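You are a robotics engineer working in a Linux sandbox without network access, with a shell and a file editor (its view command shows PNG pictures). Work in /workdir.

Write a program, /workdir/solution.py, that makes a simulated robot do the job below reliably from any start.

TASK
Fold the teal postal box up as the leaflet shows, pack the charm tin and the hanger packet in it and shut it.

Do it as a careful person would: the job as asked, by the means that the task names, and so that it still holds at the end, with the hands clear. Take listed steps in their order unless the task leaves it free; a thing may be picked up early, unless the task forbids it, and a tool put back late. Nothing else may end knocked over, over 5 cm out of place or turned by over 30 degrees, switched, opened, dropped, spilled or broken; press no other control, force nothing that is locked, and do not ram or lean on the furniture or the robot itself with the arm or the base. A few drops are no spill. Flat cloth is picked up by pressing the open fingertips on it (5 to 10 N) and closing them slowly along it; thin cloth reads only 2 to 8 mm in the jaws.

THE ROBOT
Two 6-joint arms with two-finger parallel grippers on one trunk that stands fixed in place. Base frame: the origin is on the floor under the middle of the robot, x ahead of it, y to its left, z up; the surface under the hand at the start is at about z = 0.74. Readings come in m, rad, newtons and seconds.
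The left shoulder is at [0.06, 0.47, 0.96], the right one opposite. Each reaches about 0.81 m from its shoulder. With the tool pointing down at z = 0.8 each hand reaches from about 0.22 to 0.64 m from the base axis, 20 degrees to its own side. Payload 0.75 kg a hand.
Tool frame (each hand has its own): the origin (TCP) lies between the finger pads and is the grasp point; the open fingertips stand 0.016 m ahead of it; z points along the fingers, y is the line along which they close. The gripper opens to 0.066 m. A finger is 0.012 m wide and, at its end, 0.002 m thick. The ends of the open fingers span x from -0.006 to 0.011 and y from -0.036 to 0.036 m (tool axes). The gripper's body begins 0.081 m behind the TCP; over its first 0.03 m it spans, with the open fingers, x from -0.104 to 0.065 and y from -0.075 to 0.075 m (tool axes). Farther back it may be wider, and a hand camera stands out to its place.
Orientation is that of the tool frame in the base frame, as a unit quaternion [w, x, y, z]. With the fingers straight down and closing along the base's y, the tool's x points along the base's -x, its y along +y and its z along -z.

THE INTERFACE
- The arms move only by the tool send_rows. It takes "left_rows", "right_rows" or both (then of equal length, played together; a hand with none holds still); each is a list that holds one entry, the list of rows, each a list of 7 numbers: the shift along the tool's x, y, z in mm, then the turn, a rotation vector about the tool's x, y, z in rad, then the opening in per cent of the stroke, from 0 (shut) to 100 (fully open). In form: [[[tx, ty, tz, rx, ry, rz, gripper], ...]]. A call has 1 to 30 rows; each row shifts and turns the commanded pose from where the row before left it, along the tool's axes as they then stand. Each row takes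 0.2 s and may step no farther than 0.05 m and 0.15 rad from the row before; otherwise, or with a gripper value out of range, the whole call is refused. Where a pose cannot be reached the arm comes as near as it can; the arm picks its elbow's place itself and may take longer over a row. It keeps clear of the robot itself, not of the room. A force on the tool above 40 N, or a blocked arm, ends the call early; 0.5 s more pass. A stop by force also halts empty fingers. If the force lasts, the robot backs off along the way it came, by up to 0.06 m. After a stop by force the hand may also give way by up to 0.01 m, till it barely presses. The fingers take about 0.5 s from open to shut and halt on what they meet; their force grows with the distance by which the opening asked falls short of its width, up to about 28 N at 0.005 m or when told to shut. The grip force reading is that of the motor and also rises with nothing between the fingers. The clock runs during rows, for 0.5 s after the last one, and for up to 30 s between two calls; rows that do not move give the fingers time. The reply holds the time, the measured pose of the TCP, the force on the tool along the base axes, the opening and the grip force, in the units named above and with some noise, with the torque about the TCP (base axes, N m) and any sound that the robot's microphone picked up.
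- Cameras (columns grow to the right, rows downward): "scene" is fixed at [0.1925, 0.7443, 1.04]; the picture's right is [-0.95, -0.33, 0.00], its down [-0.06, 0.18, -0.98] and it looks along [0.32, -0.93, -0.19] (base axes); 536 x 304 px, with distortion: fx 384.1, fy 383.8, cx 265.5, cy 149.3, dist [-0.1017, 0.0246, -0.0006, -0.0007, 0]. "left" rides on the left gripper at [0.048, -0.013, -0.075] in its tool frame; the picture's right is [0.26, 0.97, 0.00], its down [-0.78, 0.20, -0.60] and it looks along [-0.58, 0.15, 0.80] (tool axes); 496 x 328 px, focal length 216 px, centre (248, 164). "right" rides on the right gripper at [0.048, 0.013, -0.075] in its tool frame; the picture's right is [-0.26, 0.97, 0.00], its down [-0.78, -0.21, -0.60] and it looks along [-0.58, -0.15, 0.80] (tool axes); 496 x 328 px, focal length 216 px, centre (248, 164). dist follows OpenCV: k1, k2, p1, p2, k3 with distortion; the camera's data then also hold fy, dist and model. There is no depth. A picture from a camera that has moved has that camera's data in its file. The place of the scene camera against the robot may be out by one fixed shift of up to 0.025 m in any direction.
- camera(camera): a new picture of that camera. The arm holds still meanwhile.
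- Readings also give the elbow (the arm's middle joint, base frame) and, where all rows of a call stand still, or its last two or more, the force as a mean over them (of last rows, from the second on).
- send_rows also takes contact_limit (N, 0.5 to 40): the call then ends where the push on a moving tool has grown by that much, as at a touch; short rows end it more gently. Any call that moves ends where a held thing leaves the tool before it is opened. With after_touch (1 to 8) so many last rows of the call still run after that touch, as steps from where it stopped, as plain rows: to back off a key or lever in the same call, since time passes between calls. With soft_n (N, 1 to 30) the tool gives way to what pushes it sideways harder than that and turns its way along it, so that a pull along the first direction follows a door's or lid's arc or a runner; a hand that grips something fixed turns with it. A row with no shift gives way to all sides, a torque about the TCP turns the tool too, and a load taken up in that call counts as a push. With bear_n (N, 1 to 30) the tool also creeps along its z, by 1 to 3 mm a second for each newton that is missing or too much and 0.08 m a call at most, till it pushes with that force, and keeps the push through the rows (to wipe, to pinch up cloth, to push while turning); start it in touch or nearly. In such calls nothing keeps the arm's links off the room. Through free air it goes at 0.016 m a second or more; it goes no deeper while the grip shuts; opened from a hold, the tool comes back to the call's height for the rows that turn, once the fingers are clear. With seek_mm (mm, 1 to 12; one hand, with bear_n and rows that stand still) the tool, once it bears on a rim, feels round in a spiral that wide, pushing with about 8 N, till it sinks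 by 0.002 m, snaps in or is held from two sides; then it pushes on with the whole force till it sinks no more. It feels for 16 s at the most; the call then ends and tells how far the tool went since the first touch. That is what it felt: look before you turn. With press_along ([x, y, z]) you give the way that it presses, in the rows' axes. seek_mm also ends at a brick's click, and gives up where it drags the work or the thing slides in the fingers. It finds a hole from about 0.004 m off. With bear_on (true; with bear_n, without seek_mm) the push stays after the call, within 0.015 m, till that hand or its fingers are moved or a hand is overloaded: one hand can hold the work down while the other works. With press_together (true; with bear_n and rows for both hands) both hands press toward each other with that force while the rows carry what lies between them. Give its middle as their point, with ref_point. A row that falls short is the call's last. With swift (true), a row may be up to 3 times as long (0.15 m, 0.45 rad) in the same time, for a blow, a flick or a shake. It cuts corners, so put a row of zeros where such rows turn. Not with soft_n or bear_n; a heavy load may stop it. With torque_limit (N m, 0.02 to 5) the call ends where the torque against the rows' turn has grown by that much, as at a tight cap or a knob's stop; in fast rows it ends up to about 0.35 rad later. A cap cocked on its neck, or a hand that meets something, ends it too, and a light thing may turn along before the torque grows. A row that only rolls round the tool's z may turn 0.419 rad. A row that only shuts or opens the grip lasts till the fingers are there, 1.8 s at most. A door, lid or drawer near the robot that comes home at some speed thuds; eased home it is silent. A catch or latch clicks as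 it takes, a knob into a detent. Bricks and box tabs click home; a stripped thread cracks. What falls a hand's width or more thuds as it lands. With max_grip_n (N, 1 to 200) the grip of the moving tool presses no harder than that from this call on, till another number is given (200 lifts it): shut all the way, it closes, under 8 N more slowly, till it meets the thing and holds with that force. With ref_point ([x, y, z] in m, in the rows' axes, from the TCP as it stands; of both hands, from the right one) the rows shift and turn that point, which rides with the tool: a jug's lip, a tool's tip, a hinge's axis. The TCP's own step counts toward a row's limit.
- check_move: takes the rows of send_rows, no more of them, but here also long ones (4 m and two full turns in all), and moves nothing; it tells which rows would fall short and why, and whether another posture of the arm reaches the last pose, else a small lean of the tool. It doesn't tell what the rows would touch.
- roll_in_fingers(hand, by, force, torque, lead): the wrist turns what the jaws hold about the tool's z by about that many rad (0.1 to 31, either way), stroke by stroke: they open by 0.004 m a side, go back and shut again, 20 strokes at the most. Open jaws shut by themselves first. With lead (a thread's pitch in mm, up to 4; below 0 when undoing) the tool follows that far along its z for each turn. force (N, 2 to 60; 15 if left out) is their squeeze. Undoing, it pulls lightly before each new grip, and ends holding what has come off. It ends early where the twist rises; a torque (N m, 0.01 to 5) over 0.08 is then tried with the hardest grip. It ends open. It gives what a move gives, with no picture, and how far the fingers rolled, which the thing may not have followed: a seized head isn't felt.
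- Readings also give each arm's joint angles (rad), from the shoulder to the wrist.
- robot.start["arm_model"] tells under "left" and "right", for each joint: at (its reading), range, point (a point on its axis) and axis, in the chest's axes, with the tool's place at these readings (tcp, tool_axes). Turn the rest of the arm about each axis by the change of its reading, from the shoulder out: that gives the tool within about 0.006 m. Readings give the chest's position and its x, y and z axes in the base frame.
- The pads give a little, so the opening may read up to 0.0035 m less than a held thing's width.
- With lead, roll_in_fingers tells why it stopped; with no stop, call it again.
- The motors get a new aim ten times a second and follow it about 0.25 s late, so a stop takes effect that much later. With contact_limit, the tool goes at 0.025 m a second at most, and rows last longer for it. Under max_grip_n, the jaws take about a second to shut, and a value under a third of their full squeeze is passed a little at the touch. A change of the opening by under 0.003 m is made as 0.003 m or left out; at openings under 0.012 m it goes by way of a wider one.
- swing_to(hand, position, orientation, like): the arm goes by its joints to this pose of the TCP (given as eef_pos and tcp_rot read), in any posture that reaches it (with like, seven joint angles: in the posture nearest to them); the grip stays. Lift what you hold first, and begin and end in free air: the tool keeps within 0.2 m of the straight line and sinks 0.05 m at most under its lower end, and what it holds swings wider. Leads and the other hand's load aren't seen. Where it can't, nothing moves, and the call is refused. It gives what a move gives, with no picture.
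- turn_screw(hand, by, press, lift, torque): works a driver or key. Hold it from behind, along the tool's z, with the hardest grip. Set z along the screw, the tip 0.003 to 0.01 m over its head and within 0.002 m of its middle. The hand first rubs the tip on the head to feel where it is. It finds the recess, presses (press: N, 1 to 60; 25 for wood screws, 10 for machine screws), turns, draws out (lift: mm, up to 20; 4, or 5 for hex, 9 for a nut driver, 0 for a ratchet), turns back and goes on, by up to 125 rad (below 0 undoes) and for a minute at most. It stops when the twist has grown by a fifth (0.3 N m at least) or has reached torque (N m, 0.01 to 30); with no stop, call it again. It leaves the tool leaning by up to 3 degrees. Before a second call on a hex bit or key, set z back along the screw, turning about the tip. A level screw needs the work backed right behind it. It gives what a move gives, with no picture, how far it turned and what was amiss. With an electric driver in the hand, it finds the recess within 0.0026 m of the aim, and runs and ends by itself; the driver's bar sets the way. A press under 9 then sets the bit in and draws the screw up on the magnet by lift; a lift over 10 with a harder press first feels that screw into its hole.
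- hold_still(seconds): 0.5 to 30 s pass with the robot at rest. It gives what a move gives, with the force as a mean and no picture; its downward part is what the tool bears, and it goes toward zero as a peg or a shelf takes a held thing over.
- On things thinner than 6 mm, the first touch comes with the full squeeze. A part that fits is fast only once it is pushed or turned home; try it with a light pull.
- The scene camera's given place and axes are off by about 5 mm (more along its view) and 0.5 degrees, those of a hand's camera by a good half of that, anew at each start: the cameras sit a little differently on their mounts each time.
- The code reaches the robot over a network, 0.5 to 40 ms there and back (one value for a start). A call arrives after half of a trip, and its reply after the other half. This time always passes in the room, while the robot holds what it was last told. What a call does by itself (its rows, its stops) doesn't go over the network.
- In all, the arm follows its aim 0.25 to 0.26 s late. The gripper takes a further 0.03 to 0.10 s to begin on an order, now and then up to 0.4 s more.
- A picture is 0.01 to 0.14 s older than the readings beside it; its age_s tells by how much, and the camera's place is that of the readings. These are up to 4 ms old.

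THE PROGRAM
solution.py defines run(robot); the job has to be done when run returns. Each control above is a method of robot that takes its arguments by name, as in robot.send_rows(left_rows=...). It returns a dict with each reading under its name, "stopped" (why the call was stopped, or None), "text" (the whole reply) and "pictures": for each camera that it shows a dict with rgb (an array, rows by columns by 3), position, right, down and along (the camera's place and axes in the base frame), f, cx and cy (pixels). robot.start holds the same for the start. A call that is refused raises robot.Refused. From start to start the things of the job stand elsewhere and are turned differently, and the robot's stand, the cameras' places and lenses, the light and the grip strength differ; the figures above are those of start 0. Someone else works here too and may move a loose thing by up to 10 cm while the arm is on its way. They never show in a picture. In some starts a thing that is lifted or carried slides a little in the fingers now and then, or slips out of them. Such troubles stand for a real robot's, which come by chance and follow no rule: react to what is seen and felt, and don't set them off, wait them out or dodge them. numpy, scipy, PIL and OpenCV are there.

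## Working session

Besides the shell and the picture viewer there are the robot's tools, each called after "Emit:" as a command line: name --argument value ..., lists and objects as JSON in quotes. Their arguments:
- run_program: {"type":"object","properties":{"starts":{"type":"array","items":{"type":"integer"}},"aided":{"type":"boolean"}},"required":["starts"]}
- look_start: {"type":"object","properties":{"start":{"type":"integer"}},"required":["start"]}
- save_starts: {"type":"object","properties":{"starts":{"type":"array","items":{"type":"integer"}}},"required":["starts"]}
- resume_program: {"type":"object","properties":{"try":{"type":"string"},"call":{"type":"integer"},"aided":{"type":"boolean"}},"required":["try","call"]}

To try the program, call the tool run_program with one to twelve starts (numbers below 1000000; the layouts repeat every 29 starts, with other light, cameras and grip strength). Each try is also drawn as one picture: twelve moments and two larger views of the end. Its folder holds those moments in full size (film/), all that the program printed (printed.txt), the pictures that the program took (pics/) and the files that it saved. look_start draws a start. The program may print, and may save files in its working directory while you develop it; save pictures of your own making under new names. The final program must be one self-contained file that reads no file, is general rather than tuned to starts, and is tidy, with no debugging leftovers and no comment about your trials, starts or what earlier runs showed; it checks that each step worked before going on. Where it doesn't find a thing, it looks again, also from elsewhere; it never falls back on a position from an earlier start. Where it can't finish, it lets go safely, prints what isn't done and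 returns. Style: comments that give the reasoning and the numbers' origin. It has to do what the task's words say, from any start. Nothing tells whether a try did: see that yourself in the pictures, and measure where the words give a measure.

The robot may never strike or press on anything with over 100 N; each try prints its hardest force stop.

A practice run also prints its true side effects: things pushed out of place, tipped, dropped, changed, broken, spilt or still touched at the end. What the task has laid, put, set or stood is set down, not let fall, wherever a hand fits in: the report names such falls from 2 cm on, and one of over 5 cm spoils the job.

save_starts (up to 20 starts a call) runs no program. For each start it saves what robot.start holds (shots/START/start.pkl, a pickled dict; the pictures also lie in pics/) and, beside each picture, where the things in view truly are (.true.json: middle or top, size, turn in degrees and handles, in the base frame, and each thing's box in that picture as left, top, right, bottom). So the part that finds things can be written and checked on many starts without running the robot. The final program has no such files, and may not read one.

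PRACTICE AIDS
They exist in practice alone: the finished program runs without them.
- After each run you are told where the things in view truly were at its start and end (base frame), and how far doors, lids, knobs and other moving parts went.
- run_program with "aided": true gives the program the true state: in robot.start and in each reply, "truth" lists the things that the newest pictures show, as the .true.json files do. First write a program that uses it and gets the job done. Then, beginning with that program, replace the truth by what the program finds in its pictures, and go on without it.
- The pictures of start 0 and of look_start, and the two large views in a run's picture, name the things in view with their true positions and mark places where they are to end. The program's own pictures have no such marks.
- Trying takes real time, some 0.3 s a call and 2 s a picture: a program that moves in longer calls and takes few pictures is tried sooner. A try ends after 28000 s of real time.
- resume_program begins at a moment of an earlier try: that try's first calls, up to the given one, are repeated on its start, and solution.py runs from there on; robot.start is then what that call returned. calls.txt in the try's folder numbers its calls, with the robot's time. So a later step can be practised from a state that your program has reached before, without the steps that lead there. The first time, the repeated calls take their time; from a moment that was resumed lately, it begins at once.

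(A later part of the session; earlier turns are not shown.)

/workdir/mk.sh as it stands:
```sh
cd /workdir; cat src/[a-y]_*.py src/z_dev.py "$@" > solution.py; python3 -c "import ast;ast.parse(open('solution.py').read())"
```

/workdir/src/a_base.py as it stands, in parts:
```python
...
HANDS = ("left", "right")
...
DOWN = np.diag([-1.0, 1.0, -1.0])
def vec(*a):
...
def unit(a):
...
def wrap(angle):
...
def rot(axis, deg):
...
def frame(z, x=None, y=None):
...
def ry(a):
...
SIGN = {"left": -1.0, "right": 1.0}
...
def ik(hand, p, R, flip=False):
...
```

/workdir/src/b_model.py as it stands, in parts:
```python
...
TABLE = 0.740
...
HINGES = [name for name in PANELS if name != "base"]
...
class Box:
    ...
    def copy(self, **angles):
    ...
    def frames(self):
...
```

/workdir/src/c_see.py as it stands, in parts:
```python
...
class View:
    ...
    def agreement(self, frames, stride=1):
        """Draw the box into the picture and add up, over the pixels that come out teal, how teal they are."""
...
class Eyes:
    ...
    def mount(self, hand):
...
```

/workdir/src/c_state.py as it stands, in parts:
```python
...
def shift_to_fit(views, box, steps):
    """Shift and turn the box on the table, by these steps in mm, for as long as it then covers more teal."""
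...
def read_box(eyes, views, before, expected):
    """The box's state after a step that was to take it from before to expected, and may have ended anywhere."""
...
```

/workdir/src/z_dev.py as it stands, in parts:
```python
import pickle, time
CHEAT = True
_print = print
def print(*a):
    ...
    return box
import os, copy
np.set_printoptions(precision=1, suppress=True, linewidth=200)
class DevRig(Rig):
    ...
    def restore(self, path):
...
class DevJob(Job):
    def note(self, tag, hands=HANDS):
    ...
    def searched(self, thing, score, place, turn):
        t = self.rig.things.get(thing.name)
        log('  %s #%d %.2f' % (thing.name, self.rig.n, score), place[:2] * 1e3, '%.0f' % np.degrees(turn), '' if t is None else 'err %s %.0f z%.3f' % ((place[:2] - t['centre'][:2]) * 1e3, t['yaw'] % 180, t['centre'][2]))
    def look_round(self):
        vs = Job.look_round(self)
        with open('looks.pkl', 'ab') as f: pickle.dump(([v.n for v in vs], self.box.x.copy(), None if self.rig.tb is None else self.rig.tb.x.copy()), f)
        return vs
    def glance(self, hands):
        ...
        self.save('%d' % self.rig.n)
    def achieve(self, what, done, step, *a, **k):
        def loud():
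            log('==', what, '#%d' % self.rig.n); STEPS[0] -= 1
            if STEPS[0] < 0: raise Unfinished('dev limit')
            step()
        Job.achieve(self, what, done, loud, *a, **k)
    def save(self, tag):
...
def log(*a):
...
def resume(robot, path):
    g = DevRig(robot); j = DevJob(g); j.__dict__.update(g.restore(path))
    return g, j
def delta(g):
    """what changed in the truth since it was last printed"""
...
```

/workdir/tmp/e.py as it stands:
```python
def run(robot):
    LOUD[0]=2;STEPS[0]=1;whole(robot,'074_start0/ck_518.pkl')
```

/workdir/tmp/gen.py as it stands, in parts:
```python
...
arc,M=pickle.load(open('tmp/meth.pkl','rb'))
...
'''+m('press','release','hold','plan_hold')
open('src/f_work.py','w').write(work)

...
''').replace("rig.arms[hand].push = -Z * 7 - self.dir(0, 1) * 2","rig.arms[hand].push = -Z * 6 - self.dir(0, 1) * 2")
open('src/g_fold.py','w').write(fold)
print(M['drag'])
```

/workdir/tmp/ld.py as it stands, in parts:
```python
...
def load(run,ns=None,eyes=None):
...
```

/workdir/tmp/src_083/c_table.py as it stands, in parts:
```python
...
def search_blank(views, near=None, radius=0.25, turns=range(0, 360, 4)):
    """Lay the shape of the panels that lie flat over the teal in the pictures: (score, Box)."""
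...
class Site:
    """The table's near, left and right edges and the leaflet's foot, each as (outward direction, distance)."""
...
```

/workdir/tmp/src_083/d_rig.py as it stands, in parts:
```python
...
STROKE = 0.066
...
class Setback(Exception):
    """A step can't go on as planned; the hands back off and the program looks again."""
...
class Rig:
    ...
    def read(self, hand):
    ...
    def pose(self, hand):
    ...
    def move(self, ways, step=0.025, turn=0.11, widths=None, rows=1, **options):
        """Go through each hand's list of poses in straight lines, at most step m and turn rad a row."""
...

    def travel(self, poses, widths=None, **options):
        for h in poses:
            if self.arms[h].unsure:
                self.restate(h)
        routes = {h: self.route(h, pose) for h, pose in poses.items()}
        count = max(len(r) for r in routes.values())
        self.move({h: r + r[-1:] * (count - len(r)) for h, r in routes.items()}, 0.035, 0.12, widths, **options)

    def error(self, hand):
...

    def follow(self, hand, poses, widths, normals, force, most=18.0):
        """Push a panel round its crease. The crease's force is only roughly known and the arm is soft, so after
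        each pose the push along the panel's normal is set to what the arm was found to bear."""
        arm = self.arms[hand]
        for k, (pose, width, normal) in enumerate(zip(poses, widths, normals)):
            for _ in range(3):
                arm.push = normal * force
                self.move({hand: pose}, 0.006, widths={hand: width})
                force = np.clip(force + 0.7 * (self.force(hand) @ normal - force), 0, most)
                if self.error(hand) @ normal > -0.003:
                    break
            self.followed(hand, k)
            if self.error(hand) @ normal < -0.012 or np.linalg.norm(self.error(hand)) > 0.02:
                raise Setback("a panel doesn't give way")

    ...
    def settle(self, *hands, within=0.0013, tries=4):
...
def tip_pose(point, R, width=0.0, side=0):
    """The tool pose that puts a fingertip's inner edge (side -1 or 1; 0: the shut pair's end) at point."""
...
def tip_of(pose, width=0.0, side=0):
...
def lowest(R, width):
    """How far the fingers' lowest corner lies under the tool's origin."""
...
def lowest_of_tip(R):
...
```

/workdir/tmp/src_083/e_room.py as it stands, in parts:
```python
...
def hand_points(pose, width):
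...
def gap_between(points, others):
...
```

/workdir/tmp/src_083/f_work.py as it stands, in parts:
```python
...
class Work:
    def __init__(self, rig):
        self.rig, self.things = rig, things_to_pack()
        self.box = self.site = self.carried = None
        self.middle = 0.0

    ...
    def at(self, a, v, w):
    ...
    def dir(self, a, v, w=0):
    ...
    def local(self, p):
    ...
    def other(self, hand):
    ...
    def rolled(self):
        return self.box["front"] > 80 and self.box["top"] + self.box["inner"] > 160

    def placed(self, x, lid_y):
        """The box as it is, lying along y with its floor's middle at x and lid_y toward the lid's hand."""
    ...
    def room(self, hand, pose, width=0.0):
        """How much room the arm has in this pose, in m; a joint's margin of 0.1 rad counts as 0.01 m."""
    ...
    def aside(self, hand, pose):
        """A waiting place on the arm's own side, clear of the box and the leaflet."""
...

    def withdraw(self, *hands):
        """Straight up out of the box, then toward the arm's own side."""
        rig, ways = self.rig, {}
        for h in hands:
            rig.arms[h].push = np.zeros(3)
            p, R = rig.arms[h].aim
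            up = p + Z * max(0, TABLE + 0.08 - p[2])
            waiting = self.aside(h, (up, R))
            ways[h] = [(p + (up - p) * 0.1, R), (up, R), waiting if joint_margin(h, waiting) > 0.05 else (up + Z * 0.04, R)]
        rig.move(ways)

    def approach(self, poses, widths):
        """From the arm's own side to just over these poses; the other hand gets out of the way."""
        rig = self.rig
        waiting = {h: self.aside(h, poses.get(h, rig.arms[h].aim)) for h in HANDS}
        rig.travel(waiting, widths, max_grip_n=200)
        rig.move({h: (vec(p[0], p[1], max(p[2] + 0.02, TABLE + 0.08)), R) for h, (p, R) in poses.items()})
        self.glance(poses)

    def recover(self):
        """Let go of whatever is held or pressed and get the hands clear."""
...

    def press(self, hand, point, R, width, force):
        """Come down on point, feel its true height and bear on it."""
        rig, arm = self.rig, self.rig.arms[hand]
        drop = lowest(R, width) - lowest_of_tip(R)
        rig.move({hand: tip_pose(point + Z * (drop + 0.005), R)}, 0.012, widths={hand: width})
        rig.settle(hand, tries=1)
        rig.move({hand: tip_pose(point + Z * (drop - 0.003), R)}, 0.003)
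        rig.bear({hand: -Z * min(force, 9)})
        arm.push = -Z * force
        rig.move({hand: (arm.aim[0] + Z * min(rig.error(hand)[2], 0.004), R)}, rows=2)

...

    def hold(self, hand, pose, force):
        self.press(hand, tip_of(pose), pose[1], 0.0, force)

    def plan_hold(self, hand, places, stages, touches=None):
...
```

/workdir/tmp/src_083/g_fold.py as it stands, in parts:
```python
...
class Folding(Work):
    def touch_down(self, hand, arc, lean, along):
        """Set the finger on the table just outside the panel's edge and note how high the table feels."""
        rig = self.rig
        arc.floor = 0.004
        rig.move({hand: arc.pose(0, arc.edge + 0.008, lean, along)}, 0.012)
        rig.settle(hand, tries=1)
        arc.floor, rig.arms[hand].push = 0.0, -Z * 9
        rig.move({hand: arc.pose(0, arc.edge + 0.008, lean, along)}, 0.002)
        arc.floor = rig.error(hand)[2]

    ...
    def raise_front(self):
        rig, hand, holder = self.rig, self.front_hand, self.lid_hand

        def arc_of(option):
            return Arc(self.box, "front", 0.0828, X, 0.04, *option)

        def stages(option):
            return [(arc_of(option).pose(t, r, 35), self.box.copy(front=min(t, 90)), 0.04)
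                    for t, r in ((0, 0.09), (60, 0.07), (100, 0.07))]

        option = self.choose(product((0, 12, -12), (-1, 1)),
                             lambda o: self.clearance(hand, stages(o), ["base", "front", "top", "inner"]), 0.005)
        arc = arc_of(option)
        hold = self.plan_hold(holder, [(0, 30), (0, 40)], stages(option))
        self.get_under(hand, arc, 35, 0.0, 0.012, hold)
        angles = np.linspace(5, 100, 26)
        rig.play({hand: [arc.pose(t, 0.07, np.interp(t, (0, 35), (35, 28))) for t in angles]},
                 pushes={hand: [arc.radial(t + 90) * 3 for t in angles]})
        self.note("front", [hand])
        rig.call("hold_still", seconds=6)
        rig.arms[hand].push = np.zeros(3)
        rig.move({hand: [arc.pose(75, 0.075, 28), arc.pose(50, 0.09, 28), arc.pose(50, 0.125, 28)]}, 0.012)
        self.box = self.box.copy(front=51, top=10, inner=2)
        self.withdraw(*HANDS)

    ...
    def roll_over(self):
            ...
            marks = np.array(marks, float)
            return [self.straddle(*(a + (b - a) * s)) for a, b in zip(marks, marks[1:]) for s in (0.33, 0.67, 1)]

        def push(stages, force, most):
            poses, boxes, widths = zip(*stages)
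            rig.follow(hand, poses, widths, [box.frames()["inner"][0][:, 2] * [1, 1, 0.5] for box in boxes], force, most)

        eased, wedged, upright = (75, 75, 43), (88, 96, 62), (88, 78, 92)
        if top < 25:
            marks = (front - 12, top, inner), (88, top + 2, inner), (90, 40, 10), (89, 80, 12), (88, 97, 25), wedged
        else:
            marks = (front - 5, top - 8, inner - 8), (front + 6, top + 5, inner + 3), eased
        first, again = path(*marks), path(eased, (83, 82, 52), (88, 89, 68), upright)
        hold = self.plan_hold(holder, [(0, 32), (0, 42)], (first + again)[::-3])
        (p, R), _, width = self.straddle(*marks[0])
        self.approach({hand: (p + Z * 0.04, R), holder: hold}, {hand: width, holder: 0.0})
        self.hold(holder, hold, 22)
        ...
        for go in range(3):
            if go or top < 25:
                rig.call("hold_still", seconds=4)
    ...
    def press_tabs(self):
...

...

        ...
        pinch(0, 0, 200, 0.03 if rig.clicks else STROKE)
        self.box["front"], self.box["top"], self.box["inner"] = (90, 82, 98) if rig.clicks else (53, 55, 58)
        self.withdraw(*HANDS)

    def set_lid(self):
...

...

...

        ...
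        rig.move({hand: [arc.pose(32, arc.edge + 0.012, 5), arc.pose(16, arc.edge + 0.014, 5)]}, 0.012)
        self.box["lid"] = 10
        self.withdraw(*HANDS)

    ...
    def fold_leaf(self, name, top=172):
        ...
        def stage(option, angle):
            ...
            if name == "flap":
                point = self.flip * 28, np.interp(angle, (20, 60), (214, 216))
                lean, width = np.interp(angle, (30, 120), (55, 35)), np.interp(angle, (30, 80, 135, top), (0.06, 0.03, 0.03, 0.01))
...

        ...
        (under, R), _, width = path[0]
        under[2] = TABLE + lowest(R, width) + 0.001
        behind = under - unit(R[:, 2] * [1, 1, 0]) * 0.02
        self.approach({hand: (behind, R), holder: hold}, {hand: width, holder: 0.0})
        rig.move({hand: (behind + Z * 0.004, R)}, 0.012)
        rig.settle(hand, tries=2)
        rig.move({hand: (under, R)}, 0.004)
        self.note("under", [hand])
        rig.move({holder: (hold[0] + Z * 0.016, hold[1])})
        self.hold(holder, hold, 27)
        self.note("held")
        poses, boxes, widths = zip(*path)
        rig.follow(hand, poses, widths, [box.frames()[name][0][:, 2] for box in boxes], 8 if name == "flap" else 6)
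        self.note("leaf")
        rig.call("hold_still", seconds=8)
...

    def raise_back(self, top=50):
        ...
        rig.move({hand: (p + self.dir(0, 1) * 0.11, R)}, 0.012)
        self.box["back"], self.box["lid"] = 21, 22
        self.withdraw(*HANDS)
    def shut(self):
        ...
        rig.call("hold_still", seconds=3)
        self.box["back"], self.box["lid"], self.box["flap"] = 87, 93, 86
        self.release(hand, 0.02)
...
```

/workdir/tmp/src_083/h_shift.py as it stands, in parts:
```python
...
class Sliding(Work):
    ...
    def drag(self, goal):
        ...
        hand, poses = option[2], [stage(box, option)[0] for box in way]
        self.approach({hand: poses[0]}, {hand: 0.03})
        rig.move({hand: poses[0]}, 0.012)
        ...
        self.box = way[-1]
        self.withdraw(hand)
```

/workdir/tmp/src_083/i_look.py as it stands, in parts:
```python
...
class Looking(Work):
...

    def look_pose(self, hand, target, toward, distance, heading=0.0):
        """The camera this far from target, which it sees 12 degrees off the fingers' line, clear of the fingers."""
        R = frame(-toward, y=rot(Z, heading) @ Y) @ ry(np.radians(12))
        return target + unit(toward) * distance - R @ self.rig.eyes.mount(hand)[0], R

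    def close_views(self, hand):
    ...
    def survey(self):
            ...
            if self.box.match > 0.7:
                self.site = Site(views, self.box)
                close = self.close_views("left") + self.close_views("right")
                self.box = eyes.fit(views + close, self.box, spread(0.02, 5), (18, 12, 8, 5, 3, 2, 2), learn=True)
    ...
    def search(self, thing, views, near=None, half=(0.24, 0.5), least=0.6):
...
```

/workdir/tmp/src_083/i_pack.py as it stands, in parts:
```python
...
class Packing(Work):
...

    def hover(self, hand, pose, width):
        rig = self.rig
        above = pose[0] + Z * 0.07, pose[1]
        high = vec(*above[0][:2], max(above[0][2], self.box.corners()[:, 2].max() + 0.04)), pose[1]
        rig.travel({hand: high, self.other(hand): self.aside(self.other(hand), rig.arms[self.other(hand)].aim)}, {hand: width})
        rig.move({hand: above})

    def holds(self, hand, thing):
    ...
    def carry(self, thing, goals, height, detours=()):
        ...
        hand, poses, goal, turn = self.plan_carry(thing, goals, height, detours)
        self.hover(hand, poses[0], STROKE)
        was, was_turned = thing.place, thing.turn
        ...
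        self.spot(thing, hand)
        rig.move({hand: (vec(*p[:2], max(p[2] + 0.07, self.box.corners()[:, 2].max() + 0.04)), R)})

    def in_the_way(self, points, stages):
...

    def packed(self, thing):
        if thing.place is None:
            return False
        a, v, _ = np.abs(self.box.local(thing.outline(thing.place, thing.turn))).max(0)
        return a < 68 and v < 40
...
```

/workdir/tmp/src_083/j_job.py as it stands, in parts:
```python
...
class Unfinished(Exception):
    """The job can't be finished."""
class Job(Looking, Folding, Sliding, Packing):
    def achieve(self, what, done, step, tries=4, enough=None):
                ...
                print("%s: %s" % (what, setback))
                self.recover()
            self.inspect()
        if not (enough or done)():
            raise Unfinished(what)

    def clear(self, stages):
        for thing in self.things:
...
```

```bash
cd /workdir; python3 - <<'E'
p='src/i_look.py'; s=open(p).read()
s=s.replace('''    def look_pose(self, hand, target, toward, distance, heading=0.0):
        """The camera this far from target, which it sees 12 degrees off the fingers' line, clear of the fingers."""
        R = frame(-toward, y=rot(Z, heading) @ Y) @ ry(np.radians(12))
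        return target + unit(toward) * distance - R @ self.rig.eyes.mount(hand)[0], R
''','''    def look_pose(self, hand, target, toward, distance, heading=0.0, between_fingers=False):
        """The camera this far from target. It sees it on its axis, or 12 degrees off the fingers' line, over their tips."""
        t, axes = self.rig.eyes.mount(hand)
        R = frame(-toward, y=rot(Z, heading) @ Y) @ (frame(axes[:, 2], y=Y).T if between_fingers else rot(Y, 12))
        return target + unit(toward) * distance - R @ t, R
''')
a=s.index('    def look_round(self):')
s=s[:a]+'''    def look_round(self, again=False):
        """Pictures of the box: along it from both ends, or, at a second look, across it from the robot's side."""
        corners, poses = self.box.corners(), {}
        target = (corners.min(0) + corners.max(0)) / 2
        for h in HANDS:
            side = -SIGN[h]
            options = [self.look_pose(h, target, vec(-0.45 - back, side * 0.55, 1), 0.34) if again else
                       self.look_pose(h, target, vec(-0.05 - 0.2 * side - back, side * 0.8, 1), 0.31, -side * 90, True)
                       for back in (0, -0.1, 0.1, -0.2, 0.2, -0.3, 0.3, 0.45, 0.6)]
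            poses[h] = max(options, key=lambda pose: min(self.room(h, pose, STROKE), 0.015))
        self.rig.travel(poses, dict.fromkeys(HANDS, STROKE))
        return self.views(HANDS if again else HANDS + ("scene",))

    def inspect(self):
        """See how the box stands now, and whether the things are still where they were."""
        eyes, seen, expected = self.rig.eyes, self.seen, self.box
        views = self.look_round()
        self.box = read_box(eyes, views, seen, expected)
        if self.box.match < 0.75 or np.abs(self.box.x - expected.x)[6:].max() > 0.3 or np.abs(self.box.x - expected.x)[:2].max() > 0.05:
            views += self.look_round(True)
            self.box = read_box(eyes, views, seen, self.box)
        if self.box.match < 0.65:
            found = expected.copy()
            found.x[:6] = search_blank(views, expected)[1].x[:6]
            self.box = max(self.box, read_box(eyes, views, seen, found), key=lambda box: box.match)
        if self.box.match < 0.5:
            self.box = expected
            raise Setback("the box isn't to be made out")
        for thing in self.things:
            if self.packed(thing, seen):
                thing.place, thing.turn = self.box.at(*seen.local(thing.place)), thing.turn + self.box.x[5] - seen.x[5]
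            elif thing.place is not None:
                self.search(thing, [view for view in views if view.camera != "scene"], thing.place, 0.11)
        self.seen = self.box.copy()

    def glance(self, hand):
        """Make sure that nobody has moved the box while the hand was on its way."""
        views = self.views([hand])
        moved = shift_to_fit(views, self.box, (16, 8, 4))
        self.glanced(moved, agreement(views, moved, 2) - agreement(views, self.box, 2))
        if np.abs(moved.corners() - self.box.corners()).max() > 0.007 and agreement(views, moved, 2) > agreement(views, self.box, 2) + 1500:
            raise Setback("the box has been moved")

    def glanced(self, moved, gain):
        pass
'''
s=s.replace('''                    self.site = Site(views, self.box)
                    for thing in self.things:''','''                    self.site, self.seen = Site(views, self.box), self.box.copy()
                    for thing in self.things:''')
open(p,'w').write(s)

p='src/i_pack.py'; s=open(p).read()
s=s.replace('''    def packed(self, thing):
        if thing.place is None:
            return False
        a, v, _ = np.abs(self.box.local(''','''    def packed(self, thing, box=None):
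        if thing.place is None:
            return False
        a, v, _ = np.abs((box or self.box).local(''')
s=s.replace('''    def hover(self, hand, pose, width):
        rig = self.rig
        above = pose[0] + Z * 0.07, pose[1]
        high = vec(*above[0][:2], max(above[0][2], self.box.corners()[:, 2].max() + 0.04)), pose[1]
        rig.travel({hand: high, self.other(hand): self.aside(self.other(hand), rig.arms[self.other(hand)].aim)}, {hand: width})
        rig.move({hand: above})
''','''    def hover(self, hand, poses, width):
        rig, (p, R) = self.rig, poses[0]
        high = vec(*p[:2], max(p[2] + 0.07, self.box.corners()[:, 2].max() + 0.04))
        rig.travel({hand: (high, R), self.other(hand): self.idle(self.other(hand), poses)}, {hand: width})
        rig.move({hand: (p + Z * 0.07, R)})
''')
s=s.replace("self.hover(hand, poses[0], STROKE)","self.hover(hand, poses, STROKE)")
s=s.replace('''        rig.move({hand: (vec(*p[:2], max(p[2] + 0.07, self.box.corners()[:, 2].max() + 0.04)), R)})
''','''        self.withdraw(hand)
''')
open(p,'w').write(s)

p='src/f_work.py'; s=open(p).read()
s=s.replace("self.box = self.site = self.carried = None","self.box = self.seen = self.site = self.carried = None")
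s=s.replace('''    def withdraw(self, *hands):
        """Straight up out of the box, then toward the arm's own side."""
        rig, ways = self.rig, {}
        for h in hands:
            rig.arms[h].push = np.zeros(3)
            p, R = rig.arms[h].aim
            up = p + Z * max(0, TABLE + 0.08 - p[2])
''','''    def idle(self, hand, poses):
        """Where this hand waits while the other goes through these poses: two hands' widths farther to its side."""
        side = -SIGN[hand]
        y = side * max(0.2 + side * self.middle, *(side * p[1] + 0.26 for p, _ in poses))
        return self.aside(hand, (vec(0.36, y, TABLE + 0.17), rot(Z, -side * 90) @ DOWN))

    def withdraw(self, *hands):
        """Straight up out of the box, then toward the arm's own side."""
        rig, ways = self.rig, {}
        for h in hands:
            rig.arms[h].push = np.zeros(3)
            p, R = rig.arms[h].aim
            up = p + Z * max(0, TABLE + 0.08 - p[2], self.box.corners()[:, 2].max() + 0.025 - p[2])
''')
s=s.replace('''    def approach(self, poses, widths):
        """From the arm's own side to just over these poses; the other hand gets out of the way."""
        rig = self.rig
        waiting = {h: self.aside(h, poses.get(h, rig.arms[h].aim)) for h in HANDS}
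''','''    def approach(self, poses, widths, later=()):
        """From the arm's own side to just over these poses; a hand with none gets out of the way of the later ones."""
        rig = self.rig
        waiting = {h: self.aside(h, poses[h]) if h in poses else self.idle(h, later) for h in HANDS}
''')
s=s.replace("        self.glance(poses)\n",'''        self.glance(next(iter(poses)))

    def alight(self, hand, pose):
        """Go to a pose just over the table. The arm's error is made up higher, where the finger can't catch on it."""
        self.rig.move({hand: (pose[0] + Z * 0.012, pose[1])}, 0.012)
        self.rig.settle(hand, tries=3)
        self.rig.move({hand: pose}, 0.004)
''')
s=s.replace('''    def press(self, hand, point, R, width, force):
        """Come down on point, feel its true height and bear on it."""
        rig, arm = self.rig, self.rig.arms[hand]
        drop = lowest(R, width) - lowest_of_tip(R)
        rig.move({hand: tip_pose(point + Z * (drop + 0.005), R)}, 0.012, widths={hand: width})
        rig.settle(hand, tries=1)
''','''    def press(self, hand, point, R, width, force, over=0.008):
        """Come down on point, feel its true height and bear on it."""
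        rig, arm = self.rig, self.rig.arms[hand]
        drop = lowest(R, width) - lowest_of_tip(R)
        rig.move({hand: tip_pose(point + Z * (drop + over), R)}, 0.012, widths={hand: width})
        rig.settle(hand, tries=2)
''')
s=s.replace('''    def hold(self, hand, pose, force):
        self.press(hand, tip_of(pose), pose[1], 0.0, force)
''','''    def hold(self, hand, pose, force, over=0.008):
        self.press(hand, tip_of(pose), pose[1], 0.0, force, over)
''')
s=s.replace('self.box["top"] + self.box["inner"] > 160','self.box["top"] + self.box["inner"] > 165')
open(p,'w').write(s)

p='src/h_shift.py'; s=open(p).read()
s=s.replace("self.approach({hand: poses[0]}, {hand: 0.03})","self.approach({hand: poses[0]}, {hand: 0.03}, poses)")
open(p,'w').write(s)

p='src/g_fold.py'; s=open(p).read()
s=s.replace('''        rig.move({hand: arc.pose(0, arc.edge + 0.008, lean, along)}, 0.012)
        rig.settle(hand, tries=1)
        arc.floor, rig''','''        self.alight(hand, arc.pose(0, arc.edge + 0.008, lean, along))
        arc.floor, rig''')
s=s.replace('''        rig.move({hand: arc.pose(0, arc.edge + 0.008, lean, along)}, 0.012)
        self.hold(holder, rock, 14)''','''        self.alight(hand, arc.pose(0, arc.edge + 0.008, lean, along))
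        self.hold(holder, rock, 14, 0.021)''')
s=s.replace('''        under[2] = TABLE + lowest(R, width) + 0.001
        behind = under - unit(R[:, 2] * [1, 1, 0]) * 0.02
        self.approach({hand: (behind, R), holder: hold}, {hand: width, holder: 0.0})
        rig.move({hand: (behind + Z * 0.004, R)}, 0.012)
        rig.settle(hand, tries=2)
        rig.move({hand: (under, R)}, 0.004)
        self.note("under", [hand])
        rig.move({holder: (hold[0] + Z * 0.016, hold[1])})
        self.hold(holder, hold, 27)
        self.note("held")
        poses, boxes, widths = zip(*path)
        rig.follow(hand, poses, widths, [box.frames()[name][0][:, 2] for box in boxes], 8 if name == "flap" else 6)
''','''        under[2] = TABLE + lowest(R, width) + 0.0025
        behind = under - unit(R[:, 2] * [1, 1, 0]) * 0.02
        self.approach({hand: (behind, R), holder: hold}, {hand: width, holder: 0.0})
        self.alight(hand, (behind + Z * 0.002, R))
        rig.move({hand: (under, R)}, 0.004)
        rig.settle(hand, within=0.002, tries=2)
        self.note("under", [hand])
        self.hold(holder, hold, 27, 0.023)
        self.note("held")
        poses, boxes, widths = zip(*path)
        rig.follow(hand, poses, widths, [box.frames()[name][0][:, 2] for box in boxes], 8 if name == "flap" else 6, holder=holder)
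''')
s=s.replace("np.interp(angle, (20, 60), (214, 216))","np.interp(angle, (20, 60), (213, 214.5))")
s=s.replace('''        under[2] = TABLE + lowest(R, width) + 0.001
        behind = under + self.dir(0, 1) * 0.025''','''        under[2] = TABLE + lowest(R, width) + 0.0025
        behind = under + self.dir(0, 1) * 0.025''')
s=s.replace('''        rig.move({hand: (behind + Z * 0.004, R)}, 0.012)
        rig.settle(hand, tries=2)
        rig.move({hand: (under, R)}, 0.004)
        poses''','''        self.alight(hand, (behind + Z * 0.002, R))
        rig.move({hand: (under, R)}, 0.004)
        poses''')
s=s.replace("        if top < 25:\n            marks","        if top + inner < 35:\n            marks").replace("if go or top < 25:","if go or top + inner < 35:")
s=s.replace('self.box["back"], self.box["lid"] = 21, 22','self.box["back"], self.box["lid"] = 18, 26').replace("front=51, top=10, inner=2","front=51, top=3, inner=1").replace('self.box["lid"] = 10','self.box["lid"] = 14')
s=s.replace("(90, 82, 98) if rig.clicks","(89, 80, 99) if rig.clicks").replace("= 87, 93, 86","= 87, 95, 84")
open(p,'w').write(s)

p='src/d_rig.py'; s=open(p).read()
s=s.replace('''        count = max(len(r) for r in routes.values())
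        self.move({h: r + r[-1:] * (count - len(r)) for h, r in routes.items()}, 0.035, 0.12, widths, **options)
''','''
        def in_turn(waiting):
            ways = {h: [self.arms[h].aim] * len(routes[HANDS[h == "left"]]) * (h == waiting) + r for h, r in routes.items()}
            count = max(len(way) for way in ways.values())
            return {h: way + way[-1:] * (count - len(way)) for h, way in ways.items()}

        def gap(ways):
            return min(0.03, *(gap_between(*(hand_points(pose, STROKE)[::7] for pose in pair)) for pair in zip(*ways.values())))

        self.move(max(map(in_turn, (None,) + HANDS), key=gap) if len(poses) > 1 else routes, 0.035, 0.12, widths, **options)
''')
s=s.replace('''    def travel(self, poses, widths=None, **options):
''','''    def travel(self, poses, widths=None, **options):
        """A long move through free air; where the hands would come near each other, one goes after the other."""
''')
s=s.replace('''    def follow(self, hand, poses, widths, normals, force, most=18.0):''','''    def follow(self, hand, poses, widths, normals, force, most=18.0, holder=None):''')
s=s.replace('''                self.move({hand: pose}, 0.006, widths={hand: width})
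''','''                dragged = self.error(holder) * [1, 1, 0] if holder else 0
                self.move({hand: (pose[0] + dragged, pose[1])}, 0.006, widths={hand: width})
''')
open(p,'w').write(s)

p='src/j_job.py'; s=open(p).read()
s=s.replace('''                self.recover()
            self.inspect()
''','''                self.recover()
            self.take_stock()
''')
s=s.replace('''    def clear(self, stages):''','''    def take_stock(self):
        for _ in range(3):
            try:
                return self.inspect()
            except Setback as setback:
                print("looking at the box: %s" % setback)
                self.recover()
        raise Unfinished("making out the box")

    def clear(self, stages):''')
open(p,'w').write(s)

p='src/z_dev.py'; s=open(p).read()
a=s.index('    def look_round(self):'); b=s.index('    def achieve(')
s=s[:a]+'''    def look_round(self, again=False):
        vs = Job.look_round(self, again)
        with open('looks.pkl', 'ab') as f: pickle.dump(([v.n for v in vs], self.box.x.copy(), None if self.rig.tb is None else self.rig.tb.x.copy()), f)
        if again: log('  second look', self.box, '%.2f' % self.box.match)
        return vs
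    def glanced(self, moved, gain):
        if gain > 500: log('  glance #%d' % self.rig.n, (moved.x - self.box.x)[:2] * 1e3, int(gain))
    def inspect(self):
        Job.inspect(self)
        t, b = self.rig.tb, self.box
        if t is not None:
            log('  inspect #%d' % self.rig.n, delta(self.rig), '| m%.2f' % b.match, (b.x[:2] - t.x[:2]) * 1e3, '%.1f' % np.degrees(wrap(b.x[5] - t.x[5])), ' '.join('%s~%.0f' % (n, b[n]) for n in HINGES if abs(b[n] - t[n]) > 4.5))
        else:
            tb, self.rig.tb = self.rig.tb, b; log('  inspect #%d' % self.rig.n, delta(self.rig), '| m%.2f' % b.match); self.rig.tb = tb
        self.save('%d' % self.rig.n)
'''+s[b:]
s=s.replace("CHEAT = True\n","")
s=s.replace("j.__dict__.update(g.restore(path))","j.__dict__.update(g.restore(path))\n    if j.seen is None: j.seen = j.box.copy()")
s=s.replace('''        t = self.rig.things.get(thing.name)
''','''        t = self.rig.things.get(thing.name)
        if sys._getframe(2).f_code.co_name == 'inspect':
            old = self.__dict__.setdefault('told', {}).get(thing.name)
            if score < 0.6 or old is not None and np.linalg.norm(old - place) < 0.005: return
        self.__dict__.setdefault('told', {})[thing.name] = place
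''').replace("import os, copy","import os, copy, sys")
open(p,'w').write(s)
E
printf 'def run(robot):\n    LOUD[0]=1;STEPS[0]=70;whole(robot)\n' > tmp/e.py; sh mk.sh tmp/e.py; cat tmp/sl.sh; grep -n "def frame" -A12 src/a_base.py; grep -n "def rot\b\|def rot(" -A4 src/a_base.py; grep -n "^SIGN" src/*.py
cd tmp; cat > t.py <<'E'
from t2 import *
class R:
    start=pickle.load(open('/workdir/shots/10/start.pkl','rb'))
g,j=resume(R,'074_start21/ck_405.pkl')
j.box=j.placed(0.38,0)
def trav(poses,w):
    for h,p in poses.items(): print(h,p[0]*1e3,np.degrees(ik(h,*p)[0]),'%.3f'%j.room(h,p,STROKE))
    print(gap_between(*(hand_points(p,STROKE) for p in poses.values())))
g.travel=trav; j.views=lambda c:[]
for x,y in ((0.38,0),(0.30,0.14),(0.47,-0.1)):
  j.box=j.placed(x,y)
  for a in (0,1): Job.look_round(j,a)
print([np.degrees(ik(h,*j.idle(h,[(vec(.4,0,1),0)]))[0]) for h in HANDS])
E
python3 t.py
```

```text
# short log: steps, inspections and complaints
for d in /workdir/runs/$1_*; do echo "#### $(basename $d)"; grep -E "^==|inspect|^!!|^  #|surveyed|middle" $d/log.txt | sed 's/sliding the box into reach/slide/;s/folding //;s/  inspect //;s/^== //' | cut -c1-${2:-110} | awk '{ if ($0 ~ /^#/) printf " -> %s", $0; else printf "\n%s", $0 } END {print ""}'; done
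51:def frame(z, x=None, y=None):
52-    z = unit(z)
53-    if x is not None:
54-        y = unit(np.cross(z, x))
55-    else:
56-        y = unit(y - z * np.dot(y, z))
57-    return np.column_stack([np.cross(y, z), y, z])
58-
59-
60-def ry(a):
61-    c, s = np.cos(a), np.sin(a)
62-    return np.array([[c, 0, s], [0, 1, 0], [-s, 0, c]])
63-
30:def rot(axis, deg):
31-    return Rotation.from_rotvec(unit(axis) * np.radians(deg)).as_matrix()
32-
33-
34-def expm(rv):
src/a_base.py:75:SIGN = {"left": -1.0, "right": 1.0}
left [337.1 178.8 928. ] [ 46.   10.6 102.2   0.8  63.9 -43. ] 0.095
right [404.6 -98.9 925.5] [ 43.3  38.8  58.    9.9  91.  -56.6] 0.050
0.08664570734077953
left [316.5 167.6 978.9] [ 44.   -5.6 116.9  16.5  44.1  26.1] 0.061
right [318.8 -85.7 974.9] [ 52.8   5.9 103.8  10.9  43.7  38.3] 0.055
0.17503788709578244
left [257.1 318.8 928. ] [ 36.4 -16.8 133.9   1.5  59.7 -53. ] 0.059
right [290.9  40.4 926.4] [ 63.5  46.9  42.5   5.9  90.6 -30.3] 0.023
0.08182001616200484
left [236.5 307.6 978.9] [ 27.7 -35.8 141.9  22.4  54.3   9.2] 0.062
right [238.8  54.3 974.9] [71.6 21.9 80.6 -1.7 49.5 63.9] 0.066
0.17503788709578247
left [427.1  78.8 928. ] [ 46.5  36.8  60.4   0.7  79.5 -42.3] 0.056
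right [ 494.6 -198.9  925.5] [ 29.   42.6  51.2   7.7  96.2 -70.2] 0.037
0.0866457073407795
left [406.5  67.6 978.9] [45.2 18.6 84.9 14.  51.3 30.4] 0.074
right [ 408.8 -185.7  974.9] [ 32.    5.7 104.   21.9  49.3  12.2] 0.065
0.1750378870957825
[array([ 35. ,   7.9, 109.7,  -0. ,  62.4, -55. ]), array([ 35. ,   7.9, 109.7,   0. ,  62.4, -55. ])]
```

```bash
cd /workdir; sed -i 's/STROKE)\[::7\]/STROKE)[::3]/' src/d_rig.py; sh mk.sh tmp/e.py
```

```text
(no output)
```

Emit:
run_program --starts '[0,16,7,22]' --aided true

```text
start 0: the program ran to its end; ended at 1366 s after 853 calls; force stops 0; side effects: none; picture: runs/084_start0/film.png
truly, at the start (base frame, m): teal postal box middle [0.457, -0.03, 0.741], turned 107.0 degrees; charm tin middle [0.567, 0.22, 0.748], turned -77.0 degrees; teal postal box inside top [0.455, -0.03, 0.743], turned 107.0 degrees; hanger packet middle [0.418, -0.231, 0.748], turned -94.0 degrees; teal postal box right back ear middle [0.359, 0.041, 0.741], turned to 0.0 degrees (shut 90.0, open 0.0); teal postal box right lid wing middle [0.294, 0.011, 0.741], turned to 0.0 degrees (shut 90.0, open 0.0); teal postal box right side middle [0.429, 0.062, 0.741], turned to 0.0 degrees (shut 90.0, open 0.0); teal postal box left lid wing middle [0.343, -0.154, 0.741], turned to 0.0 degrees (shut 90.0, open 0.0); teal postal box lid middle [0.321, -0.071, 0.741], turned to -0.0 degrees (shut 90.0, open 0.0); teal postal box lid flap middle [0.259, -0.089, 0.741], turned to 0.0 degrees (shut 90.0, open 0.0); teal postal box left back ear middle [0.415, -0.143, 0.741], turned to 0.0 degrees (shut 90.0, open 0.0); teal postal box right front ear middle [0.501, 0.084, 0.741], turned to -0.0 degrees (shut 90.0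, open 0.0); teal postal box back wall middle [0.386, -0.051, 0.741], turned to -0.0 degrees (shut 90.0, open 0.0); teal postal box left side middle [0.485, -0.122, 0.741], turned to 0.0 degrees (shut 90.0, open 0.0); teal postal box front wall middle [0.528, -0.009, 0.741], turned to -0.0 degrees (shut 90.0, open 0.0); teal postal box wall top middle [0.55, -0.002, 0.741], turned to -0.0 degrees (shut 90.0, open 0.0)
truly, at the end (base frame, m): charm tin middle [0.355, 0.255, 0.748], turned -77.0 degrees; teal postal box inside top [0.389, 0.087, 0.743], turned -174.0 degrees; hanger packet middle [0.563, 0.147, 0.748], turned 31.0 degrees; teal postal box wall top middle [0.384, 0.139, 0.78], turned to 94.7 degrees (shut 90.0, open 0.0); teal postal box front wall middle [0.383, 0.142, 0.761], turned to 89.3 degrees (shut 90.0, open 0.0); teal postal box inner wall middle [0.384, 0.135, 0.761], turned to 84.3 degrees (shut 90.0, open 0.0); teal postal box lid flap middle [0.385, 0.131, 0.762], turned to 84.4 degrees (shut 90.0, open 0.0); teal postal box back wall middle [0.394, 0.033, 0.761], turned to 87.0 degrees (shut 90.0, open 0.0); teal postal box lid middle [0.389, 0.081, 0.779], turned to 94.9 degrees (shut 90.0, open 0.0); teal postal box right side middle [0.313, 0.081, 0.761], turned to 91.3 degrees (shut 90.0, open 0.0); teal postal box left side middle [0.464, 0.096, 0.761], turned to 91.3 degrees (shut 90.0, open 0.0); box leaflet middle [0.773, 0.052, 0.873], turned -83.0 degrees
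truly, parts that move: teal postal box right back ear turns from 90 (shut) to 0 (open) degrees: 0 at the start, -74.3 to 152.6 on the way, 89.3 at the end; teal postal box right lid wing turns from 90 (shut) to 0 (open) degrees: 0 at the start, 0 to 172 on the way, 102.7 at the end; teal postal box right side turns from 90 (shut) to 0 (open) degrees: 0 at the start, 0 to 159.1 on the way, 91.3 at the end; teal postal box left lid wing turns from 90 (shut) to 0 (open) degrees: 0 at the start, -0.1 to 172 on the way, 102.6 at the end; teal postal box lid turns from 90 (shut) to 0 (open) degrees: -0 at the start, -0 to 95.3 on the way, 94.9 at the end; teal postal box lid flap turns from 90 (shut) to 0 (open) degrees: 0 at the start, 0 to 119.7 on the way, 84.4 at the end; teal postal box left back ear turns from 90 (shut) to 0 (open) degrees: 0 at the start, -73 to 151.5 on the way, 89.3 at the end; teal postal box right front ear turns from 90 (shut) to 0 (open) degrees: -0 at the start, -74.3 to 153.1 on the way, 89.5 at the end
folding a wing: a panel doesn't give way
DONE

start 16: the program ran to its end; ended at 919 s after 571 calls; force stops 0; side effects: none; picture: runs/084_start16/film.png
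truly, at the start (base frame, m): teal postal box middle [0.429, -0.033, 0.741], turned -19.0 degrees; charm tin middle [0.423, 0.239, 0.748], turned 85.0 degrees; teal postal box inside top [0.429, -0.032, 0.743], turned -19.0 degrees; hanger packet middle [0.356, -0.368, 0.748], turned 169.0 degrees; teal postal box left back ear middle [0.362, 0.067, 0.741], turned to 0.0 degrees (shut 90.0, open 0.0); teal postal box left lid wing middle [0.395, 0.131, 0.741], turned to 0.0 degrees (shut 90.0, open 0.0); teal postal box left side middle [0.338, -0.002, 0.741], turned to 0.0 degrees (shut 90.0, open 0.0); teal postal box back wall middle [0.453, 0.037, 0.741], turned to -0.0 degrees (shut 90.0, open 0.0); teal postal box lid middle [0.475, 0.101, 0.741], turned to -0.0 degrees (shut 90.0, open 0.0); teal postal box lid flap middle [0.496, 0.162, 0.741], turned to 0.0 degrees (shut 90.0, open 0.0); teal postal box left front ear middle [0.314, -0.073, 0.741], turned to -0.0 degrees (shut 90.0, open 0.0); teal postal box inner wall middle [0.39, -0.146, 0.741], turned to 0.0 degrees (shut 90.0, open 0.0); teal postal box wall top middle [0.397, -0.125, 0.741], turned to -0.0 degrees (shut 90.0, open 0.0); teal postal box front wall middle [0.405, -0.103, 0.741], turned to -0.0 degrees (shut 90.0, open 0.0); teal postal box right lid wing middle [0.557, 0.076, 0.741], turned to 0.0 degrees (shut 90.0, open 0.0); teal postal box right back ear middle [0.543, 0.005, 0.741], turned to 0.0 degrees (shut 90.0, open 0.0)
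truly, at the end (base frame, m): teal postal box middle [0.369, -0.104, 0.742], turned 7.0 degrees; charm tin middle [0.513, 0.243, 0.748], turned 85.0 degrees; teal postal box inside top [0.369, -0.103, 0.743], turned 7.0 degrees; hanger packet middle [0.356, -0.368, 0.748], turned 169.0 degrees; teal postal box inner wall middle [0.378, -0.176, 0.788], turned to 67.8 degrees (shut 90.0, open 0.0); teal postal box left front ear middle [0.324, -0.161, 0.76], turned to 89.9 degrees (shut 90.0, open 0.0); teal postal box left side middle [0.294, -0.113, 0.761], turned to 92.3 degrees (shut 90.0, open 0.0); teal postal box wall top middle [0.379, -0.188, 0.771], turned to 24.4 degrees (shut 90.0, open 0.0); teal postal box lid flap middle [0.345, 0.097, 0.771], turned to 1.1 degrees (shut 90.0, open 0.0); teal postal box front wall middle [0.377, -0.173, 0.755], turned to 41.6 degrees (shut 90.0, open 0.0); teal postal box left back ear middle [0.31, -0.06, 0.76], turned to 89.3 degrees (shut 90.0, open 0.0); teal postal box left lid wing middle [0.267, 0.027, 0.755], turned to 0.1 degrees (shut 90.0, open 0.0); teal postal box lid middle [0.352, 0.035, 0.754], turned to 14.8 degrees (shut 90.0, open 0.0); teal postal box right front ear middle [0.426, -0.149, 0.76], turned to 88.0 degrees (shut 90.0, open 0.0); teal postal box right side middle [0.444, -0.095, 0.761], turned to 92.3 degrees (shut 90.0, open 0.0); teal postal box right back ear middle [0.416, -0.047, 0.76], turned to 88.0 degrees (shut 90.0, open 0.0)
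truly, parts that move: teal postal box left back ear turns from 90 (shut) to 0 (open) degrees: 0 at the start, -76 to 152.9 on the way, 89.3 at the end; teal postal box left lid wing turns from 90 (shut) to 0 (open) degrees: 0 at the start, 0 to 0.1 on the way, 0.1 at the end; teal postal box left side turns from 90 (shut) to 0 (open) degrees: 0 at the start, 0 to 159.6 on the way, 92.3 at the end; teal postal box back wall turns from 90 (shut) to 0 (open) degrees: -0 at the start, -2.4 to 5.8 on the way, -0 at the end; teal postal box lid turns from 90 (shut) to 0 (open) degrees: -0 at the start, -0 to 37.7 on the way, 14.8 at the end; teal postal box lid flap turns from 90 (shut) to 0 (open) degrees: 0 at the start, 0 to 4 on the way, 1.1 at the end; teal postal box left front ear turns from 90 (shut) to 0 (open) degrees: -0 at the start, -76 to 152.7 on the way, 89.9 at the end; teal postal box inner wall turns from 90 (shut) to 0 (open) degrees: 0 at the start, 0 to 114.6 on the way, 67.8 at the end
folding the inner wall: stopped in row 1 (right hand): the held thing left the tool; the commanded pose is now the measured one
folding the inner wall: a panel doesn't give way
folding the inner wall: a panel doesn't give way
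folding the inner wall: stopped in row 1 (right hand): the held thing left the tool; the commanded pose is now the measured one
UNFINISHED folding the inner wall

start 7: the program ran to its end; ended at 909 s after 560 calls; force stops 0; side effects: none; picture: runs/084_start7/film.png
truly, at the start (base frame, m): teal postal box middle [0.367, -0.003, 0.741], turned -138.0 degrees; charm tin middle [0.548, 0.265, 0.748], turned 93.0 degrees; teal postal box inside top [0.368, -0.004, 0.743], turned -138.0 degrees; hanger packet middle [0.375, -0.245, 0.748], turned 167.0 degrees; teal postal box right lid wing middle [0.4, -0.168, 0.741], turned to 0.0 degrees (shut 90.0, open 0.0); teal postal box lid flap middle [0.505, -0.156, 0.741], turned to 0.0 degrees (shut 90.0, open 0.0); teal postal box right back ear middle [0.345, -0.121, 0.741], turned to 0.0 degrees (shut 90.0, open 0.0); teal postal box lid middle [0.462, -0.108, 0.741], turned to -0.0 degrees (shut 90.0, open 0.0); teal postal box back wall middle [0.416, -0.058, 0.741], turned to -0.0 degrees (shut 90.0, open 0.0); teal postal box right side middle [0.296, -0.067, 0.741], turned to 0.0 degrees (shut 90.0, open 0.0); teal postal box left lid wing middle [0.528, -0.052, 0.741], turned to 0.0 degrees (shut 90.0, open 0.0); teal postal box left back ear middle [0.487, 0.007, 0.741], turned to 0.0 degrees (shut 90.0, open 0.0); teal postal box right front ear middle [0.246, -0.012, 0.741], turned to -0.0 degrees (shut 90.0, open 0.0); box leaflet middle [0.732, -0.099, 0.873], turned -85.0 degrees; teal postal box left side middle [0.438, 0.062, 0.741], turned to 0.0 degrees (shut 90.0, open 0.0); glass cabochon middle [0.4, -0.5, 0.758], turned -90.0 degrees
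truly, at the end (base frame, m): teal postal box middle [0.377, -0.019, 0.742], turned 180.0 degrees; charm tin middle [0.548, 0.265, 0.748], turned 93.0 degrees; teal postal box inside top [0.377, -0.021, 0.743], turned 180.0 degrees; hanger packet middle [0.527, -0.245, 0.748], turned 179.0 degrees; teal postal box inner wall middle [0.378, 0.042, 0.788], turned to 58.1 degrees (shut 90.0, open 0.0); teal postal box wall top middle [0.378, 0.059, 0.776], turned to 40.6 degrees (shut 90.0, open 0.0); teal postal box right front ear middle [0.326, 0.031, 0.76], turned to 92.2 degrees (shut 90.0, open 0.0); teal postal box right side middle [0.302, -0.019, 0.761], turned to 92.3 degrees (shut 90.0, open 0.0); teal postal box front wall middle [0.378, 0.047, 0.757], turned to 51.6 degrees (shut 90.0, open 0.0); teal postal box lid flap middle [0.377, -0.223, 0.766], turned to 0.9 degrees (shut 90.0, open 0.0); teal postal box left front ear middle [0.429, 0.03, 0.76], turned to 92.4 degrees (shut 90.0, open 0.0); teal postal box right back ear middle [0.324, -0.071, 0.76], turned to 88.1 degrees (shut 90.0, open 0.0); teal postal box right lid wing middle [0.291, -0.162, 0.752], turned to 0.1 degrees (shut 90.0, open 0.0); teal postal box lid middle [0.377, -0.16, 0.752], turned to 12.2 degrees (shut 90.0, open 0.0); teal postal box left side middle [0.453, -0.02, 0.761], turned to 92.4 degrees (shut 90.0, open 0.0); teal postal box left back ear middle [0.431, -0.071, 0.76], turned to 87.3 degrees (shut 90.0, open 0.0)
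truly, parts that move: teal postal box right lid wing turns from 90 (shut) to 0 (open) degrees: 0 at the start, 0 to 0.1 on the way, 0.1 at the end; teal postal box lid flap turns from 90 (shut) to 0 (open) degrees: 0 at the start, 0 to 3.8 on the way, 0.9 at the end; teal postal box right back ear turns from 90 (shut) to 0 (open) degrees: 0 at the start, -75.1 to 153.4 on the way, 88.1 at the end; teal postal box lid turns from 90 (shut) to 0 (open) degrees: -0 at the start, -0 to 34.2 on the way, 12.2 at the end; teal postal box back wall turns from 90 (shut) to 0 (open) degrees: -0 at the start, -1.9 to 7.4 on the way, -0 at the end; teal postal box right side turns from 90 (shut) to 0 (open) degrees: 0 at the start, 0 to 159.4 on the way, 92.3 at the end; teal postal box left lid wing turns from 90 (shut) to 0 (open) degrees: 0 at the start, 0 to 0.1 on the way, 0 at the end; teal postal box left back ear turns from 90 (shut) to 0 (open) degrees: 0 at the start, -73.2 to 149.6 on the way, 87.3 at the end
folding the inner wall: stopped in row 1 (left hand): the held thing left the tool; the commanded pose is now the measured one
folding the inner wall: a panel doesn't give way
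folding the inner wall: stopped in row 1 (left hand): the held thing left the tool; the commanded pose is now the measured one
folding the inner wall: the inner wall doesn't come up to the front wall
UNFINISHED folding the inner wall

start 22: the program ran to its end; ended at 1025 s after 673 calls; force stops 0; side effects: none; picture: runs/084_start22/film.png
truly, at the start (base frame, m): teal postal box middle [0.414, -0.064, 0.741], turned -114.0 degrees; charm tin middle [0.417, 0.157, 0.748], turned 85.0 degrees; teal postal box inside top [0.415, -0.065, 0.743], turned -114.0 degrees; hanger packet middle [0.432, -0.276, 0.748], turned 74.0 degrees; teal postal box right back ear middle [0.441, -0.181, 0.741], turned to 0.0 degrees (shut 90.0, open 0.0); teal postal box right lid wing middle [0.51, -0.202, 0.741], turned to 0.0 degrees (shut 90.0, open 0.0); teal postal box right side middle [0.374, -0.152, 0.741], turned to 0.0 degrees (shut 90.0, open 0.0); teal postal box left front ear middle [0.385, 0.054, 0.741], turned to -0.0 degrees (shut 90.0, open 0.0); teal postal box back wall middle [0.481, -0.094, 0.741], turned to -0.0 degrees (shut 90.0, open 0.0); teal postal box lid middle [0.543, -0.123, 0.741], turned to -0.0 degrees (shut 90.0, open 0.0); teal postal box right front ear middle [0.306, -0.12, 0.741], turned to -0.0 degrees (shut 90.0, open 0.0); teal postal box inner wall middle [0.305, -0.015, 0.741], turned to 0.0 degrees (shut 90.0, open 0.0); teal postal box wall top middle [0.326, -0.024, 0.741], turned to -0.0 degrees (shut 90.0, open 0.0); teal postal box front wall middle [0.347, -0.033, 0.741], turned to -0.0 degrees (shut 90.0, open 0.0); teal postal box left side middle [0.454, 0.024, 0.741], turned to 0.0 degrees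 (shut 90.0, open 0.0); teal postal box lid flap middle [0.602, -0.149, 0.741], turned to 0.0 degrees (shut 90.0, open 0.0)
truly, at the end (base frame, m): teal postal box middle [0.371, 0.111, 0.742], turned -180.0 degrees; charm tin middle [0.421, 0.221, 0.748], turned 86.0 degrees; teal postal box inside top [0.371, 0.11, 0.743], turned -180.0 degrees; hanger packet middle [0.381, -0.369, 0.748], turned 59.0 degrees; teal postal box inner wall middle [0.371, 0.176, 0.789], turned to 59.0 degrees (shut 90.0, open 0.0); teal postal box lid flap middle [0.372, -0.091, 0.769], turned to 0.8 degrees (shut 90.0, open 0.0); teal postal box wall top middle [0.371, 0.192, 0.774], turned to 37.3 degrees (shut 90.0, open 0.0); teal postal box right front ear middle [0.319, 0.162, 0.76], turned to 89.4 degrees (shut 90.0, open 0.0); teal postal box right lid wing middle [0.286, -0.032, 0.754], turned to 0.0 degrees (shut 90.0, open 0.0); teal postal box right side middle [0.295, 0.111, 0.761], turned to 92.3 degrees (shut 90.0, open 0.0); teal postal box front wall middle [0.371, 0.179, 0.756], turned to 48.4 degrees (shut 90.0, open 0.0); teal postal box lid middle [0.371, -0.029, 0.754], turned to 14.3 degrees (shut 90.0, open 0.0); teal postal box left front ear middle [0.423, 0.161, 0.76], turned to 92.5 degrees (shut 90.0, open 0.0); teal postal box right back ear middle [0.318, 0.06, 0.76], turned to 88.8 degrees (shut 90.0, open 0.0); teal postal box left side middle [0.447, 0.112, 0.761], turned to 92.4 degrees (shut 90.0, open 0.0); teal postal box back wall middle [0.371, 0.038, 0.742], turned to -0.1 degrees (shut 90.0, open 0.0)
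truly, parts that move: teal postal box right back ear turns from 90 (shut) to 0 (open) degrees: 0 at the start, -75.5 to 152.8 on the way, 88.8 at the end; teal postal box right lid wing turns from 90 (shut) to 0 (open) degrees: 0 at the start, 0 to 0.1 on the way, 0 at the end; teal postal box right side turns from 90 (shut) to 0 (open) degrees: 0 at the start, 0 to 159.5 on the way, 92.3 at the end; teal postal box left front ear turns from 90 (shut) to 0 (open) degrees: -0 at the start, -67.6 to 150.4 on the way, 92.5 at the end; teal postal box back wall turns from 90 (shut) to 0 (open) degrees: -0 at the start, -2.3 to 5 on the way, -0.1 at the end; teal postal box lid turns from 90 (shut) to 0 (open) degrees: -0 at the start, -0 to 37 on the way, 14.3 at the end; teal postal box right front ear turns from 90 (shut) to 0 (open) degrees: -0 at the start, -75.6 to 152.3 on the way, 89.4 at the end; teal postal box inner wall turns from 90 (shut) to 0 (open) degrees: 0 at the start, 0 to 116.7 on the way, 59 at the end
moving the hanger packet aside: the hanger packet isn't in the fingers
folding the inner wall: the inner wall doesn't come up to the front wall
folding the inner wall: the inner wall doesn't come up to the front wall
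folding the inner wall: the inner wall doesn't come up to the front wall
folding the inner wall: the inner wall doesn't come up to the front wall
UNFINISHED folding the inner wall
```

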